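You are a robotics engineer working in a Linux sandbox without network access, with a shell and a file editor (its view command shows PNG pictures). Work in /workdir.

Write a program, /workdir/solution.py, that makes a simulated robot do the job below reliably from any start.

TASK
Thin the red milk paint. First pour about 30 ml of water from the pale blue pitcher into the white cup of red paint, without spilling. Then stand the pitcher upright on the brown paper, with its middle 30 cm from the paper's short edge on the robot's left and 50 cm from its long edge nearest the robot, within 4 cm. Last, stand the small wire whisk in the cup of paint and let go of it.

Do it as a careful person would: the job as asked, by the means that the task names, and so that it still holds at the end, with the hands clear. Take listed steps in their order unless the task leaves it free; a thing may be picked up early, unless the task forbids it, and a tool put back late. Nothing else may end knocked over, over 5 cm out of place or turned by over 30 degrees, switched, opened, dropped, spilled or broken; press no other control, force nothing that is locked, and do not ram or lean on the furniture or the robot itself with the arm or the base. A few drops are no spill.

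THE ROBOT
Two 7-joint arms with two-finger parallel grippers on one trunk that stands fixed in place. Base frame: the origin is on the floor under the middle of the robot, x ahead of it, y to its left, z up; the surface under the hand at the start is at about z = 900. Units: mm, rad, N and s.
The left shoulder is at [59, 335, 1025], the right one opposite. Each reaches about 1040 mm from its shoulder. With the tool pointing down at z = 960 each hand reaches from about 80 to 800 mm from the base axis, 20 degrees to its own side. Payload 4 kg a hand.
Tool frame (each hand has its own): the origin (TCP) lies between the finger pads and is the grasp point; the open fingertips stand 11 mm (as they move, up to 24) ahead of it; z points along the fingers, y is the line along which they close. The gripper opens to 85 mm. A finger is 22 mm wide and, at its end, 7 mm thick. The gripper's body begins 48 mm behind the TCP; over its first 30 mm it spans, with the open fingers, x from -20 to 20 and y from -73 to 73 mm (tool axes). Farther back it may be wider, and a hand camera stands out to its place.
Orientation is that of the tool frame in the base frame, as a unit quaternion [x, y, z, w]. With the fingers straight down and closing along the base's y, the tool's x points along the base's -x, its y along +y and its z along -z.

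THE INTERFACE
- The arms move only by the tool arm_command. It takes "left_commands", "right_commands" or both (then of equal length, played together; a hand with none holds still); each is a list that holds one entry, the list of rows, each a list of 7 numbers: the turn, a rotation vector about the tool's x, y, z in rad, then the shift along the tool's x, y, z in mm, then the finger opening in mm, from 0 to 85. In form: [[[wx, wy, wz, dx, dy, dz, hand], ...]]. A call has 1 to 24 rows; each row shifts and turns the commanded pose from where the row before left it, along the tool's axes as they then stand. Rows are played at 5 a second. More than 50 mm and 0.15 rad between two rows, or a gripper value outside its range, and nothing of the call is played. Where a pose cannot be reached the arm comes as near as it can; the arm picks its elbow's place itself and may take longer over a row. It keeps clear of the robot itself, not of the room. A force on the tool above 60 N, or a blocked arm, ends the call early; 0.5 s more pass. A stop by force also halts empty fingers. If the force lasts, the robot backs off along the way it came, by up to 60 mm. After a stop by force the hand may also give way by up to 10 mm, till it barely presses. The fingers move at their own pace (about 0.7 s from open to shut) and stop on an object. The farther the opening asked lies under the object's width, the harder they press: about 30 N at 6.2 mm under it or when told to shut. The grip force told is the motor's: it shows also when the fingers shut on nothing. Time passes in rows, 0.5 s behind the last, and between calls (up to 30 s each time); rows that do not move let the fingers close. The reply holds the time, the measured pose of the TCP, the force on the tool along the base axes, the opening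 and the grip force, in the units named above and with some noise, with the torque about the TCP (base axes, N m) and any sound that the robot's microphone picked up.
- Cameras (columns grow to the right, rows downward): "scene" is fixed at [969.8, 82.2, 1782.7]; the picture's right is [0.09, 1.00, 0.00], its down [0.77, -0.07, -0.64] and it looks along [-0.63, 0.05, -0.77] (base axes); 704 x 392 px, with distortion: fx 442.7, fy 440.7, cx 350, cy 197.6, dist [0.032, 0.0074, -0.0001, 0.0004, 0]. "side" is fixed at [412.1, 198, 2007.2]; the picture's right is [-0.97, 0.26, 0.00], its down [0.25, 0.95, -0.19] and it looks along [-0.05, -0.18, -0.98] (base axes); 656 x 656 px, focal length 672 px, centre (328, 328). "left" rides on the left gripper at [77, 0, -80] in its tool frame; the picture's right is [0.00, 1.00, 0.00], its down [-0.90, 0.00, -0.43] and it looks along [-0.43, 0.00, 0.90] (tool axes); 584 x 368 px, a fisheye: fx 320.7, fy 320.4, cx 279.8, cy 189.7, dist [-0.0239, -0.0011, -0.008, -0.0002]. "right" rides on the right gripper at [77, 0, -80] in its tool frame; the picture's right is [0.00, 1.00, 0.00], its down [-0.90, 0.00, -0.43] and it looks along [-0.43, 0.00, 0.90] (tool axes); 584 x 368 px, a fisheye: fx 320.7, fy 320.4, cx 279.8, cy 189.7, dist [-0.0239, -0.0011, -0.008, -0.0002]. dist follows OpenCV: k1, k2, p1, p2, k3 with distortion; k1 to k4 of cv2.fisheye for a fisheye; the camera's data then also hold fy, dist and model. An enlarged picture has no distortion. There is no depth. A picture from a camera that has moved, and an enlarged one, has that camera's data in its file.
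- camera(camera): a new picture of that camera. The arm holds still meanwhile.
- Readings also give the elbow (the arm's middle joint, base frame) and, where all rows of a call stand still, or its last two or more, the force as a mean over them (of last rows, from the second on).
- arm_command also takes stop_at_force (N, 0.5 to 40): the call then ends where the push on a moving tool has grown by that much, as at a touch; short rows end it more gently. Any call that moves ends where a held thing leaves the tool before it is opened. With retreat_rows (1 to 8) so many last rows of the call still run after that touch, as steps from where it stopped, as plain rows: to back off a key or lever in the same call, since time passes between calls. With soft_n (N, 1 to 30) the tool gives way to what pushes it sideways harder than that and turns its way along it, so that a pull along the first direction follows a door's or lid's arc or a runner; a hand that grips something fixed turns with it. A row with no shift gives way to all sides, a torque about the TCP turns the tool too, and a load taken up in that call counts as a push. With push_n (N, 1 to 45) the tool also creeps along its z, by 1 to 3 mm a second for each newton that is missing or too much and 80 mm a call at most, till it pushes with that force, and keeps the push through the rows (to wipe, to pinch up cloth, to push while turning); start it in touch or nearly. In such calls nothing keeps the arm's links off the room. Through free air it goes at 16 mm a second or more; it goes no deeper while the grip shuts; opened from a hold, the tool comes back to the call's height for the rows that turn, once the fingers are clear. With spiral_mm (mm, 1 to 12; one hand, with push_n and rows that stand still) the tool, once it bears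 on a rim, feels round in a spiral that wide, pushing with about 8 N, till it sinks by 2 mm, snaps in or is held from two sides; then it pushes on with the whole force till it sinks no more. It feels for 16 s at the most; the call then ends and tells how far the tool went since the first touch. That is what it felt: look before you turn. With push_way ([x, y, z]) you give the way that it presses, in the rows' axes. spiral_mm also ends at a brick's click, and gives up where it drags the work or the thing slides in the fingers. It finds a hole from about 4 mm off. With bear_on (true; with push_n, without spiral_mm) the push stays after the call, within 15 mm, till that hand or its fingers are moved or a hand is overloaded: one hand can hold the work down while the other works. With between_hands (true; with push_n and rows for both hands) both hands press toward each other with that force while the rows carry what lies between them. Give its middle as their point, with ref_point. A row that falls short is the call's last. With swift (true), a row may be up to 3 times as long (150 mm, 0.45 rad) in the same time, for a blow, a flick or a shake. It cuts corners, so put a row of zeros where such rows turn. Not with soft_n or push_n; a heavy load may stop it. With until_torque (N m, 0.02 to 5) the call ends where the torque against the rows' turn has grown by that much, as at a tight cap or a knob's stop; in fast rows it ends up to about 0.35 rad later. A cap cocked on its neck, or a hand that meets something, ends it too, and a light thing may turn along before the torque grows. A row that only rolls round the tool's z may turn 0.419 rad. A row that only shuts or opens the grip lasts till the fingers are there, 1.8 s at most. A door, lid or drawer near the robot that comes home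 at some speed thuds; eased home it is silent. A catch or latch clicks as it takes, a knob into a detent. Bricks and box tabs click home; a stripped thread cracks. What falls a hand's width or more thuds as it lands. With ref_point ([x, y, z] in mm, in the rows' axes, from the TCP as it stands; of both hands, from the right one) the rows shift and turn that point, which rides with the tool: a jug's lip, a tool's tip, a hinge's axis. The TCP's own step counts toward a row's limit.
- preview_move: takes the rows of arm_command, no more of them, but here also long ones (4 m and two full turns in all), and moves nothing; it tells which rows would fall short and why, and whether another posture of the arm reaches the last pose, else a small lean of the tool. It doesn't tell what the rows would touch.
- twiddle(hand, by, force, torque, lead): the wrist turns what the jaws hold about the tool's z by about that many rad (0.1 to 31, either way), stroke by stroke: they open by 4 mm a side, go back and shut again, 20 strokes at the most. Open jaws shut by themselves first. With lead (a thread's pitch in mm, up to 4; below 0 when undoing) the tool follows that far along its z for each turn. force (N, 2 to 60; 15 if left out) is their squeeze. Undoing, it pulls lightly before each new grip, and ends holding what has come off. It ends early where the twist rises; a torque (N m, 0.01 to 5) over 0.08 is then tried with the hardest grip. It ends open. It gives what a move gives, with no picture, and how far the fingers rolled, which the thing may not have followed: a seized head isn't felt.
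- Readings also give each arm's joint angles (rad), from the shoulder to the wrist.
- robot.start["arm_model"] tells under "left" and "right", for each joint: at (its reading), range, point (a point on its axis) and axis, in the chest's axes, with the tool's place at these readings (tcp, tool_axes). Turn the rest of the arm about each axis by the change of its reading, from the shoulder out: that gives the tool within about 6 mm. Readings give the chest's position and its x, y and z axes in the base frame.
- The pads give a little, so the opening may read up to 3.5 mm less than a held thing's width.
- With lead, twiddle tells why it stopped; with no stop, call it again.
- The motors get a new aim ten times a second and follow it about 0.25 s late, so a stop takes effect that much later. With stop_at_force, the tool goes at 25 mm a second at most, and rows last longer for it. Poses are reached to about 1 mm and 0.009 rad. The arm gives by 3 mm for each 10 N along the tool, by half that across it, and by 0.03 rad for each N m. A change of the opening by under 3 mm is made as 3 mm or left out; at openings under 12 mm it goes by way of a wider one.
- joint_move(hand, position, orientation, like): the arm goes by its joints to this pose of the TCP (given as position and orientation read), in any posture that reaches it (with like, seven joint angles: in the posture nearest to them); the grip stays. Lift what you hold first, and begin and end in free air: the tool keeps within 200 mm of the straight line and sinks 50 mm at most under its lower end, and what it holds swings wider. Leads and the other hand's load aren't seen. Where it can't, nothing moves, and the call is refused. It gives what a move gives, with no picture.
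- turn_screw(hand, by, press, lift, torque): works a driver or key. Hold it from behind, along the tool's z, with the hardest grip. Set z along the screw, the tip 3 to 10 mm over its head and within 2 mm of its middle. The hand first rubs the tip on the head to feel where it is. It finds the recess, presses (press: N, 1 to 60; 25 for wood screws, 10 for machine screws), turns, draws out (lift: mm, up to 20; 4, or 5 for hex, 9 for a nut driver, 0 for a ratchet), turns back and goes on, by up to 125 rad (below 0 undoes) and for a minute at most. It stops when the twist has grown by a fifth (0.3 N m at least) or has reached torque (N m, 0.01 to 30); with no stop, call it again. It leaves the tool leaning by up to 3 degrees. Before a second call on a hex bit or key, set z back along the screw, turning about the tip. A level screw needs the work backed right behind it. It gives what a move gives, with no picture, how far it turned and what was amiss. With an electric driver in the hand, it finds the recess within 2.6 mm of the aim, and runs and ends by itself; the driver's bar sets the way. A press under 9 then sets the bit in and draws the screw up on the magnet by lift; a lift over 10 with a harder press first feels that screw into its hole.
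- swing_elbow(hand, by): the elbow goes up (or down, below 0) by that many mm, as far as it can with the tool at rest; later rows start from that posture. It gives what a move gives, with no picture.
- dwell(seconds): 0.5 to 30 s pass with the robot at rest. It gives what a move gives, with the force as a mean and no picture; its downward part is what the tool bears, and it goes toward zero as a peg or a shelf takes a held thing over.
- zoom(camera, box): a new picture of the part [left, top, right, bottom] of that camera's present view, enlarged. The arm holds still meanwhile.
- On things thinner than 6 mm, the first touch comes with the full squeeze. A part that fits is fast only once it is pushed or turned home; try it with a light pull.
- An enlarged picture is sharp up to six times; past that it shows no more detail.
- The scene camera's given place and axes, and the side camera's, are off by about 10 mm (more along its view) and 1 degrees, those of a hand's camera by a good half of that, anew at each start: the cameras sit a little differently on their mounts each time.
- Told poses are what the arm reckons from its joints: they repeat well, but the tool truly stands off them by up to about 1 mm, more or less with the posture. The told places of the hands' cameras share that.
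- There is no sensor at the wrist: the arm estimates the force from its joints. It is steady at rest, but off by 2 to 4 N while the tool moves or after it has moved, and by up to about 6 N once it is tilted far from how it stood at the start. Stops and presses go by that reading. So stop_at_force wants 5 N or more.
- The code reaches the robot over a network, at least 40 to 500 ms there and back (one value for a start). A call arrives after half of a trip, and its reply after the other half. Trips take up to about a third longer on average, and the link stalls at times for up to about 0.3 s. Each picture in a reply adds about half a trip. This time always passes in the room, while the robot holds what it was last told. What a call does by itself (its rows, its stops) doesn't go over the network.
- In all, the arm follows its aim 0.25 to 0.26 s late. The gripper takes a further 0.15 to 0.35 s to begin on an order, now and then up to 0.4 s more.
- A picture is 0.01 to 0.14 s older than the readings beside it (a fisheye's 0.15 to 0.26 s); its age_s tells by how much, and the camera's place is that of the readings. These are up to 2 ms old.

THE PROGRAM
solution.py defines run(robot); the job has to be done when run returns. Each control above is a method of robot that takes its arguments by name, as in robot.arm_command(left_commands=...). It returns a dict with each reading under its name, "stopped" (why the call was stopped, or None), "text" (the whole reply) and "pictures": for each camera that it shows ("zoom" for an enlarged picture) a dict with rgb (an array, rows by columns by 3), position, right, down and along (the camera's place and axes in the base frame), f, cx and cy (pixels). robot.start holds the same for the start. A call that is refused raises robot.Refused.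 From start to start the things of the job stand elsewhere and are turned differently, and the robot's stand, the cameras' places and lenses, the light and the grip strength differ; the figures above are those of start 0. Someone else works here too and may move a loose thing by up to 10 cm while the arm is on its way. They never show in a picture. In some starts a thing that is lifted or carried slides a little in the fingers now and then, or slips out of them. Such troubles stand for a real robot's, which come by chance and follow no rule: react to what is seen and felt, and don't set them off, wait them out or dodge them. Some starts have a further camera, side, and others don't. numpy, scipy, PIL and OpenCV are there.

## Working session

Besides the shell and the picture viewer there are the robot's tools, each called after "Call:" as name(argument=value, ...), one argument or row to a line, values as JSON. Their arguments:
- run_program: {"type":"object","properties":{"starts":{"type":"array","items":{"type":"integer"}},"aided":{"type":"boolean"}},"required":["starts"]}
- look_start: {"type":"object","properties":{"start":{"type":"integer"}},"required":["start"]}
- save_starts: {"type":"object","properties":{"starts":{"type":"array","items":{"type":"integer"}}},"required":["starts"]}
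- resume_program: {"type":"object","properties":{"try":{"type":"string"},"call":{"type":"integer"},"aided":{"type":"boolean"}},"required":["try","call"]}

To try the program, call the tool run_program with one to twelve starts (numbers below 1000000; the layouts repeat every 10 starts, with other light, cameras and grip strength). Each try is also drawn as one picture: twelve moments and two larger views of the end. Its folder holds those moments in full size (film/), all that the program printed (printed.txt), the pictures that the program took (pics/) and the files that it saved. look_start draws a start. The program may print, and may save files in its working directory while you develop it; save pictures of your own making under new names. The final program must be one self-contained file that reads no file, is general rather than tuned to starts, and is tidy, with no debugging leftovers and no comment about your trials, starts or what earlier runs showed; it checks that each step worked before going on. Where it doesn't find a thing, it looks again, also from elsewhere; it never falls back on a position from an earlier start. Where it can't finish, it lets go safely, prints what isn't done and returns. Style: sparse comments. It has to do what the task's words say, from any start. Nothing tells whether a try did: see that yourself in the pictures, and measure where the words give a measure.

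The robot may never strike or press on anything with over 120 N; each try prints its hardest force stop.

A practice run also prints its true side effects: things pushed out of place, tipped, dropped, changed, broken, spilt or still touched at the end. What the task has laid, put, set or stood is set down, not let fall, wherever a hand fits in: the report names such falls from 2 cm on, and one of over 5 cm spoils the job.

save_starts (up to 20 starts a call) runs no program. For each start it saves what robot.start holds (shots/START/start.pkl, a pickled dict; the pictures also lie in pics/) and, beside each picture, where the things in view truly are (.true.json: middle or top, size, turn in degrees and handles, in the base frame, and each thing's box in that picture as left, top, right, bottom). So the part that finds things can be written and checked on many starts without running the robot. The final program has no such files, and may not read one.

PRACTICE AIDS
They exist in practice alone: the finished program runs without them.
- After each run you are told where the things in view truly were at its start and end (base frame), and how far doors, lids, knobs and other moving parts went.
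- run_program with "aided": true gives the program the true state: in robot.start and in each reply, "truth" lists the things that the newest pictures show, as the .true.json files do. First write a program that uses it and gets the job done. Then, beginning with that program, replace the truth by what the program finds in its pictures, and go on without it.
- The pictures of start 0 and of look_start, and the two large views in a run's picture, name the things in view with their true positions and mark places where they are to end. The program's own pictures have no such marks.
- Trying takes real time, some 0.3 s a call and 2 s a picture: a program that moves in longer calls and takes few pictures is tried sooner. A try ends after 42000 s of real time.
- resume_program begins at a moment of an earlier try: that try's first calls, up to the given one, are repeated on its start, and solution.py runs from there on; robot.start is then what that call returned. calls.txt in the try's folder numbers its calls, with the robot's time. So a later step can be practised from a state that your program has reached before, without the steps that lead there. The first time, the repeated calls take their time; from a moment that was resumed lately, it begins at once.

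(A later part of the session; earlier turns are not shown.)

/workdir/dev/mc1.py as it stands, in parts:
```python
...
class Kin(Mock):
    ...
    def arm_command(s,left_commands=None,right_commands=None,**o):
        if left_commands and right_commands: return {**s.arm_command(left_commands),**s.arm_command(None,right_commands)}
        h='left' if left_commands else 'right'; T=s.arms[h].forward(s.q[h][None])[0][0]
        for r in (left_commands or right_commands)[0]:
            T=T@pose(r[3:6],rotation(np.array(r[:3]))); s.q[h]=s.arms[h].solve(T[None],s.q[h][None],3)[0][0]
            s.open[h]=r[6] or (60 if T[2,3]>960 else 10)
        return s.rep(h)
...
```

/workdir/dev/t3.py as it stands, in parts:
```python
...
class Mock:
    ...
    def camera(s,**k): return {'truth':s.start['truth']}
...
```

View /workdir/dev/m1.png

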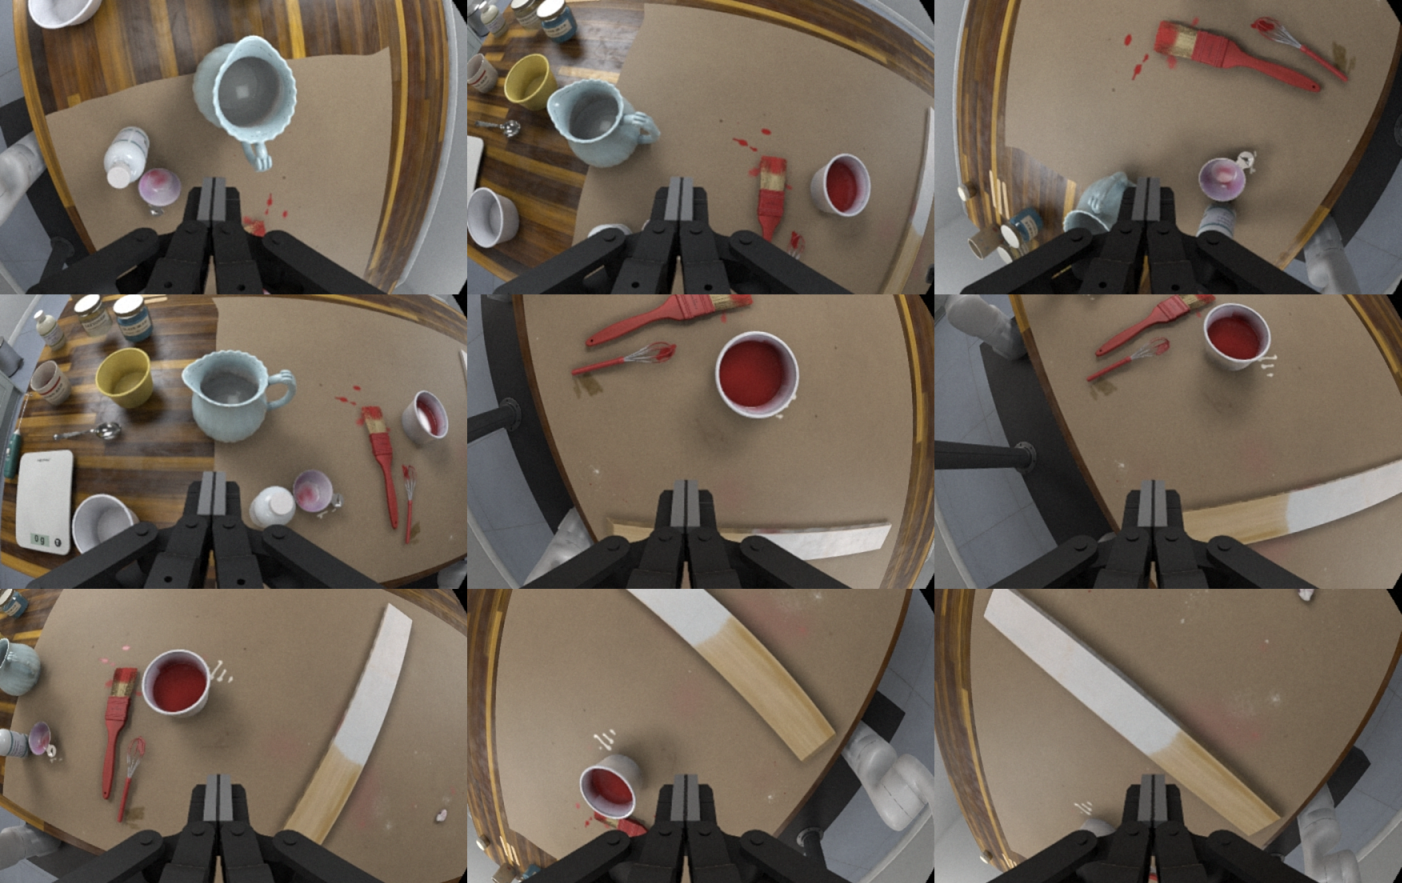

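```bash
cd /workdir && grep -h "left the tool" runs/*/out.txt runs/*/printed.txt | cut -c1-120 | sort | uniq -c | sort -rn | head -8; for f in runs/04[0-8]*/out.txt runs/03[58]*/out.txt; do n=$(grep -c SETTLE $f); [ "$n" -gt 1 ] && echo $f $(grep SETTLE $f | awk '{print $3}'); done; grep -h -B3 -A6 "left the tool" runs/04[0-8]*/out.txt | cut -c1-150 | head -50
```

```text
      5 STOP arm_command stopped in row 1 (left hand): the held thing left the tool; the commanded pose i
      1 stopped in row 7 (left hand): the held thing left the tool; the commanded pose is now the measured one
      1 Trying again: the left arm stopped: stopped in row 8 (left hand): the held thing left the tool; the commanded pose is no
      1 334.6 STOP arm_command stopped in row 1 (left hand): the held thing left the tool; the commanded pose i
      1 312.3 STOP arm_command stopped in row 8 (left hand): the held thing left the tool; the commanded pose i
      1 287.5 STOP arm_command stopped in row 1 (left hand): the held thing left the tool; the commanded pose i
      1 284.8 STOP arm_command stopped in row 6 (left hand): the held thing left the tool; the commanded pose i
      1 236.0 STOP arm_command stopped in row 2 (left hand): the held thing left the tool; the commanded pose i
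runs/040_start150/out.txt 24.1 31.6
runs/040_start156/out.txt 17.4 28.0
runs/042_start160/out.txt -1.4 29.1
runs/042_start161/out.txt 6.7 32.7
runs/042_start163/out.txt 3.5 32.3
runs/042_start164/out.txt -0.7 30.5
runs/042_start166/out.txt -0.7 34.1
runs/042_start167/out.txt 18.5 30.5
runs/042_start169/out.txt 3.2 31.6
runs/047_start901/out.txt 0.0 31.2
runs/038_start141/out.txt 23.8 30.9
runs/038_start146/out.txt 18.5 20.9 26.6
159.6 SETTLE 31.6 expected 30.0
162.6 way pitcher {'swing': -0.63, 'ease': 0.67, 'cost': 0.19} open 58.0
165.7 grip  sh [88 87 88 87 84 72] turn [ 0.8 -1.5  5.5] mm 13.0 open 58.0 z 73
168.2 STOP arm_command stopped in row 5 (left hand): the held thing left the tool; the commanded pose i
180.1 searching pitcher share 0.72
190.3 Fz 19.6 z 986.3 joint_move like
Stopped: did not find the pitcher. Not done: stand the pitcher on its place; stand the whisk in the cup.
221.2 freed real 2810
221.2 REFUSED joint_move it found no way there; nothing moved
234.9 end real 50.3 min
--
277.3 travel left {'index': 0.0, 'handle': -165, 'roll': -25, 'ease': 0.19, 'cost': 0.12}
280.5 confirm whisk  share 0.93
282.1 confirm whisk  share 0.91
287.5 STOP arm_command stopped in row 1 (left hand): the held thing left the tool; the commanded pose i
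289.1 way whisk {'handle': -165, 'roll': -25, 'ease': 0.27, 'cost': 0.03} open 9.9
303.4 freed real 2123
307.0 whisk share 0.71 None None
311.4 freed real 2136
Done, with about 31 ml poured.
315.7 end real 35.7 min
--
 91.3 confirm whisk err [ 2.6 -0.7] tilt 4 share 0.93
 92.7 confirm whisk err [ 1.5 -0.5] tilt 4 share 0.90
 96.8 Fz 21.5 z 986.0 arm_command left_commands
 98.4 STOP arm_command stopped in row 1 (left hand): the held thing left the tool; the commanded pose i
 99.9 way whisk {'handle': 45, 'roll': 25, 'ease': 0.27, 'cost': 0.03} open 10.1
163.9 Fz 1.0 z 995.6 arm_command right_commands
180.1 X 0 A dip 41 back 10 free 28 w 10 w 12 cup [0. 0.] 0.0 0 whisk [19. 16.] 960.0 2 41
181.4 Fz -0.5 z 989.0 arm_command right_commands
183.7 Fz 8.1 z 986.5 arm_command right_commands
185.2 Fz 14.2 z 986.3 arm_command right_commands
--
 80.6 travel left {'index': 0.0, 'handle': 30, 'roll': 25, 'ease': 0.26, 'cost': 0.09}
 83.3 confirm whisk err [ 2.2 -0.1] tilt 4 share 0.95
 84.8 confirm whisk err [1.2 0.4] tilt 4 share 0.90
 90.8 STOP arm_command stopped in row 1 (left hand): the held thing left the tool; the commanded pose i
 92.4 way whisk {'handle': 30, 'roll': 25, 'ease': 0.26, 'cost': 0.03} open 9.9
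192.1 Fz -1.2 z 999.3 arm_command right_commands
208.6 X 0 E dip 56 w 102 w 92 back 21 w 103 w 94 free 56 w 10 w 12 cup [ 1. -1.] -1.0 0 whisk [22. 10.] 960.0 1 41
210.4 Fz -0.1 z 990.0 arm_command right_commands
212.8 Fz 11.8 z 986.4 arm_command right_commands
213.6 Fz 15.8 z 986.3 arm_command right_commands
--
 95.9 travel left {'index': 3.0, 'handle': 0, 'roll': 25, 'ease': 0.26, 'cost': 0.11}
 99.0 confirm whisk err [0.3 1.2] tilt 4 share 0.91
100.9 confirm whisk err [-3.9  2.6] tilt 4 share 0.72
107.7 STOP arm_command stopped in row 1 (left hand): the held thing left the tool; the commanded pose i
109.5 way whisk {'handle': 0, 'roll': 25, 'ease': 0.26, 'cost': 0.03} open 9.9
230.2 X 79 80 81 84 84 83 81 81 79 79 78 77 77 78 Fz 10 [522.0, -184.0, 938.0] 108.0 8
```

```bash
cd /workdir && sed -n 22,140p runs/056_start547/calls.txt | awk '{printf "%s:%s:%s ", $1,$2,substr($4,1,4)}'; echo; ls runs/056_start547/pics | grep png | grep -v zoom | tr '\n' ' ' | sed 's/.png//g'
```

```text
22:40.1:join 23:76.2:join 24:78.0:arm_ 25:79.1:arm_ 26:79.2:came 27:80.2:arm_ 28:80.3:came 29:83.0:arm_ 30:84.3:arm_ 31:86.4:arm_ 32:88.2:arm_ 33:88.3:came 34:90.6:arm_ 35:91.8:arm_ 36:94.1:arm_ 37:95.4:arm_ 38:96.8:arm_ 39:99.0:arm_ 40:99.0:came 41:100.5:arm_ 42:102.2:arm_ 43:133.7:join 44:134.7:arm_ 45:135.8:arm_ 46:135.9:came 47:137.0:arm_ 48:137.1:came 49:139.8:arm_ 50:141.3:arm_ 51:143.2:arm_ 52:144.9:arm_ 53:144.9:came 54:147.0:arm_ 55:148.5:arm_ 56:150.5:arm_ 57:152.0:arm_ 58:153.4:arm_ 59:155.3:arm_ 60:155.4:came 61:157.4:arm_ 62:158.8:arm_ 63:165.2:join 64:167.5:join 65:169.3:join 66:170.9:join 67:172.4:arm_ 68:173.8:arm_ 69:173.8:came 70:175.1:arm_ 71:175.1:came 72:178.1:arm_ 73:179.6:arm_ 74:181.2:arm_ 75:184.3:arm_ 76:185.8:arm_ 77:187.8:arm_ 78:187.9:came 79:188.8:arm_ 80:190.1:arm_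 81:201.1:join 82:203.0:arm_ 83:211.7:join 84:212.8:arm_ 85:212.9:came 86:214.4:arm_ 87:214.5:came 88:215.9:arm_ 89:216.9:dwel 90:217.7:arm_ 91:218.4:arm_ 92:219.2:arm_ 93:219.9:arm_ 94:220.7:arm_ 95:221.4:arm_ 96:222.2:arm_ 97:222.9:arm_ 98:224.3:arm_ 99:232.4:join 100:233.9:arm_ 101:235.1:arm_ 102:235.1:came 103:236.4:arm_ 104:236.4:came 105:239.1:arm_ 106:240.5:arm_ 107:242.5:arm_ 108:244.2:arm_ 109:244.3:came 110:246.8:arm_ 111:252.4:arm_ 112:252.4:came 113:258.3:arm_ 114:258.4:came 115:262.6:arm_ 116:262.7:came 117:266.7:arm_ 118:266.8:came 119:269.9:arm_ 120:270.0:came 121:271.7:arm_ 122:274.0:arm_ 123:275.4:arm_ 124:276.7:arm_ 125:278.7:arm_ 126:278.7:came 127:279.6:arm_ 128:281.7:arm_ 129:293.3:join 130:294.2:arm_ 131:295.4:arm_ 132:295.4:came 133:296.6:arm_ 134:296.6:came 135:299.5:arm_ 136:300.9:arm_ 137:302.9:arm_ 138:305.4:arm_ 139:305.5:came 140:307.6:arm_ 
000_left 000_right 000_scene 000_side 004_left 006_left 009_left 011_left 017_right 019_right 022_right 024_right 027_right 033_left 035_left 042_left 050_left 058_left 060_left 066_left 074_left 085_left 087_left 096_left 105_right 107_right 123_left 126_left 131_left 135_left 137_left 139_left 142_left 144_left 150_left 157_left 160_left 165_left 168_left 171_left 173_left 175_right 212_left 215_left 217_left 219_left 225_left 231_left 233_left 235_left 240_left 242_left 254_left 
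```

```bash
cd /workdir && cat > solution.py <<'EOF'
def show(r):
    print(r.get('time'),r.get('left_position'),r.get('left_opening'),r.get('left_finger_force'),r.get('left_contact_force'),r.get('stopped'))
    print([l for l in r.get('text','').splitlines() if 'sound' in l or 'heard' in l])
    print([(t['name'],t['centre'],t.get('tilt')) for t in r.get('truth',[]) or [] if 'pitcher' in t['name'] or 'brush' in t['name']])
def run(robot):
    show(robot.start)
    show(robot.camera(camera='scene')); show(robot.camera(camera='left'))
    show(robot.arm_command(left_commands=[[[0,0,0,0,0,0,0]]*2]))
    show(robot.camera(camera='scene')); show(robot.camera(camera='left'))
EOF
```

```text
(no output)
```

Call:
resume_program(
  try="056_start546",
  call=105,
  aided=true,
)

```text
start 546: the program ran to its end; ended at 156 s after 5 calls; force stops 0; side effects: spilled 8 ml, which were soaked up; brush was pushed out of place; paint cup is still touched; picture: runs/057_start546/film.png
truly, at the start (base frame, mm): pale blue pitcher middle [621.0, 328.0, 978.0], turned 39.0 degrees; paint cup middle [225.0, -186.0, 938.0], turned -66.0 degrees; papered table top top [540.0, -350.0, 900.0], turned -90.0 degrees; mini whisk middle [316.0, -49.0, 912.0], turned -6.0 degrees; white mixing cup middle [280.0, 545.0, 938.0], turned -90.0 degrees; kitchen scale tare button middle [238.0, 679.0, 919.0], slid to -0.0 (shut 0.0, open 2.0); two-inch paint brush middle [405.0, 7.0, 907.0], turned 4.0 degrees; kitchen scale middle [320.0, 740.0, 909.0], turned -86.0 degrees; powder spoon middle [475.0, 650.0, 909.0], turned -87.0 degrees; bottle cap middle [326.0, 273.0, 1030.0], turned -28.0 degrees; yellow mixing cup middle [580.0, 550.0, 938.0], turned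 -90.0 degrees; bonding agent bottle middle [326.0, 273.0, 967.0], turned -28.0 degrees; mixer switch middle [424.0, 872.0, 933.0], slid to 0.0 (shut 0.0, open 12.0); used measuring scoop middle [356.0, 181.0, 918.0], turned -90.0 degrees; kraft paper sheet middle [534.0, -366.0, 900.0], its own corners [[172.0, 361.0, 900.0], [165.0, -1089.0, 900.0], [887.0, -1094.0, 900.0], [888.0, 385.0, 900.0]], 100% lying open; powder tub middle [590.0, 760.0, 943.0], turned -55.0 degrees
truly, at the end (base frame, mm): pale blue pitcher middle [523.0, 58.0, 978.0], turned 31.0 degrees; paint cup middle [225.0, -185.0, 938.0], turned -66.0 degrees; mini whisk middle [316.0, -49.0, 912.0], turned -6.0 degrees; two-inch paint brush middle [389.0, -121.0, 907.0], turned 9.0 degrees; used measuring scoop middle [356.0, 181.0, 918.0], turned -90.0 degrees; bottle cap middle [326.0, 273.0, 1030.0], turned -28.0 degrees; bonding agent bottle middle [326.0, 273.0, 967.0], turned -28.0 degrees; kraft paper sheet middle [534.0, -366.0, 900.0], its own corners [[172.0, 361.0, 900.0], [165.0, -1089.0, 900.0], [887.0, -1094.0, 900.0], [888.0, 385.0, 900.0]], 100% lying open; half-painted board middle [504.0, -474.0, 910.0], turned -21.0 degrees
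truly, parts that move: kitchen scale tare button slides from 0 (shut) to 2 (open) mm: -0 at the start, -0 to -0 on the way, -0 at the end; mixer switch slides from 0 (shut) to 12 (open) mm: 0 at the start, 0 to 0 on the way, 0 at the end
154.5 [518.1, 41.3, 1091.1] 49.3 0.5 [0.2, -0.3, -1.2] stopped in row 8 (left hand): the held thing left the tool; the commanded pose is now the measured one
[]
[('pale blue pitcher', [522.0, 59.0, 978.0], 0), ('two-inch paint brush', [381.0, -102.0, 923.0], 109)]
None None None None None None
[]
[('pale blue pitcher', [522.0, 59.0, 978.0], 0), ('two-inch paint brush', [383.0, -107.0, 923.0], 119)]
None None None None None None
[]
[('pale blue pitcher', [522.0, 59.0, 978.0], 0), ('two-inch paint brush', [388.0, -121.0, 908.0], 180)]
155.6 [518.5, 41.1, 1091.1] 0.0 23.3 [-0.1, -0.5, -1.1] None
[]
[('pale blue pitcher', [522.0, 58.0, 978.0], 0), ('two-inch paint brush', [389.0, -121.0, 907.0], 180)]
None None None None None None
[]
[('pale blue pitcher', [523.0, 58.0, 978.0], 0), ('two-inch paint brush', [389.0, -121.0, 907.0], 180)]
None None None None None None
[]
[('pale blue pitcher', [523.0, 58.0, 978.0], 0), ('two-inch paint brush', [389.0, -121.0, 907.0], 180)]
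```

```bash
cd /workdir && cp old/solution_final_f.py solution.py && md5sum solution.py && ls runs | tail -2 && ls runs/057*/pics
```

```text
455fb49592e9339d150991dcc6436669  solution.py
056_start549
057_start546
127_scene.json
127_scene.png
128_left.json
128_left.png
130_scene.json
130_scene.png
131_left.json
131_left.png
```

```bash
cd /workdir && cat > solution.py <<'EOF'
import pickle
def run(robot):
    s=dict(robot.start); s.pop('pictures',None); pickle.dump(s,open('state.pkl','wb'))
    print(s['left_position'],s['left_joint angles'],s['left_opening'])
EOF
```

```text
(no output)
```

Call:
resume_program(
  try="056_start547",
  call=34,
)

```text
start 547: the program ran to its end; ended at 91 s after 0 calls; force stops 0; side effects: pitcher is still touched; picture: runs/058_start547/film.png
truly, at the start (base frame, mm): pale blue pitcher middle [745.0, 215.0, 978.0], turned -170.0 degrees; paint cup middle [247.0, -120.0, 938.0], turned 138.0 degrees; papered table top top [590.0, -300.0, 900.0], turned -90.0 degrees; mini whisk middle [366.0, 1.0, 912.0], turned -6.0 degrees; white mixing cup middle [330.0, 595.0, 938.0], turned -90.0 degrees; kitchen scale tare button middle [288.0, 729.0, 919.0], slid to -0.0 (shut 0.0, open 2.0); bottle cap middle [376.0, 323.0, 1030.0], turned -28.0 degrees; two-inch paint brush middle [455.0, 57.0, 907.0], turned 4.0 degrees; kitchen scale middle [370.0, 790.0, 909.0], turned -86.0 degrees; bonding agent bottle middle [376.0, 323.0, 967.0], turned -28.0 degrees; powder spoon middle [525.0, 700.0, 909.0], turned -87.0 degrees; yellow mixing cup middle [630.0, 600.0, 938.0], turned -90.0 degrees; kraft paper sheet middle [584.0, -316.0, 900.0], its own corners [[222.0, 411.0, 900.0], [215.0, -1039.0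, 900.0], [937.0, -1044.0, 900.0], [938.0, 435.0, 900.0]], 100% lying open; used measuring scoop middle [406.0, 231.0, 918.0], turned -90.0 degrees
truly, at the end (base frame, mm): pale blue pitcher middle [750.0, 214.0, 997.0], turned -172.0 degrees; paint cup middle [247.0, -120.0, 938.0], turned 138.0 degrees; papered table top top [590.0, -300.0, 900.0], turned -90.0 degrees; mini whisk middle [366.0, 1.0, 912.0], turned -6.0 degrees; two-inch paint brush middle [455.0, 57.0, 907.0], turned 4.0 degrees; jar lid middle [810.0, 620.0, 999.0], turned -70.0 degrees; blue paint jar middle [810.0, 620.0, 951.0], turned -70.0 degrees; used measuring scoop middle [406.0, 231.0, 918.0], turned -90.0 degrees; half-painted board middle [554.0, -424.0, 910.0], turned -21.0 degrees; yellow mixing cup middle [630.0, 600.0, 938.0], turned -90.0 degrees; bottle cap middle [376.0, 323.0, 1030.0], turned -28.0 degrees; wax lump middle [389.0, -697.0, 906.0], turned -90.0 degrees
truly, parts that move: kitchen scale tare button slides from 0 (shut) to 2 (open) mm: -0 at the start, -0 to -0 on the way, -0 at the end
[807.2, 220.9, 1036.4] [0.066, 1.124, 0.922, 0.045, -1.162, 1.719, -1.775] 59.8
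```

```bash
cd /workdir && cp old/solution_final_f.py solution.py && md5sum solution.py && ls runs/058* && cat dev/joblib.py | head -40
```

```text
455fb49592e9339d150991dcc6436669  solution.py
calls.txt
film
film.png
printed.txt
solution.py
state.pkl
exec(open('/workdir/dev/off.py').read()); exec(compile(open('/workdir/src/e_job.py').read(),'e_job','exec'))
sys.path.insert(0,'/workdir/dev'); from mock import Mock
np.set_printoptions(linewidth=200,suppress=True,precision=2)
D=lambda a:np.round(np.degrees(wrap(np.array(a)))).astype(int)
R=pickle.load(open('/workdir/dev/rooms2.pkl','rb'))
def state(n,e):
    j=Job(Mock(n%10)); _,j.stand,H=R[100+n%10]; j.fixed=Room(H); j.at=dict(e['at']); j.held=e['held']; j.grip=e['grip']
    for h in HANDS:
        j.body.now[h+'_joint angles']=e['q'][h]; j.body.now[h+'_position']=place_of(e['tools'][h]); j.body.now[h+'_orientation']=quaternion(axes_of(e['tools'][h])); j.body.now[h+'_opening']=e['opening'][h]
    if e['bearing'] is not None: j.hold=Ways(bearing=e['bearing'])
    return j
def terms(arm,q,room,opening,fingers=True):
    balls = arm.balls(q, opening); keep = np.ones(len(BALL_RADII), bool); keep[:3], keep[FINGERS] = False, fingers
    return np.array([(arm.slack(q) - 0.08) / 0.25, (np.abs(q[:, 3]) - 0.2) / 0.4, (arm.own_gap(balls) - 25) / 50,(room.gap(balls[:, keep], BALL_RADII[keep]) - 8) / 30]).T
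def deaths(arm,w,room):
    import collections
    st=(np.abs(np.diff(w.postures,axis=1)).sum(2)>0).sum(1); q=w.postures[:,-1]; T=terms(arm,q,room,60); c=collections.Counter()
    for k in range(len(st)):
        if w.ease[k]>0: c['ok']+=1; continue
        why='unreached' if T[k].min()>0 else ['slack%d'%np.minimum(q[k]-arm.low,arm.high-q[k]).argmin(),'stretch','own','room'][T[k].argmin()]
        c[(int(st[k])//3*3,why)]+=1
    return sorted(c.items(),key=str)
```

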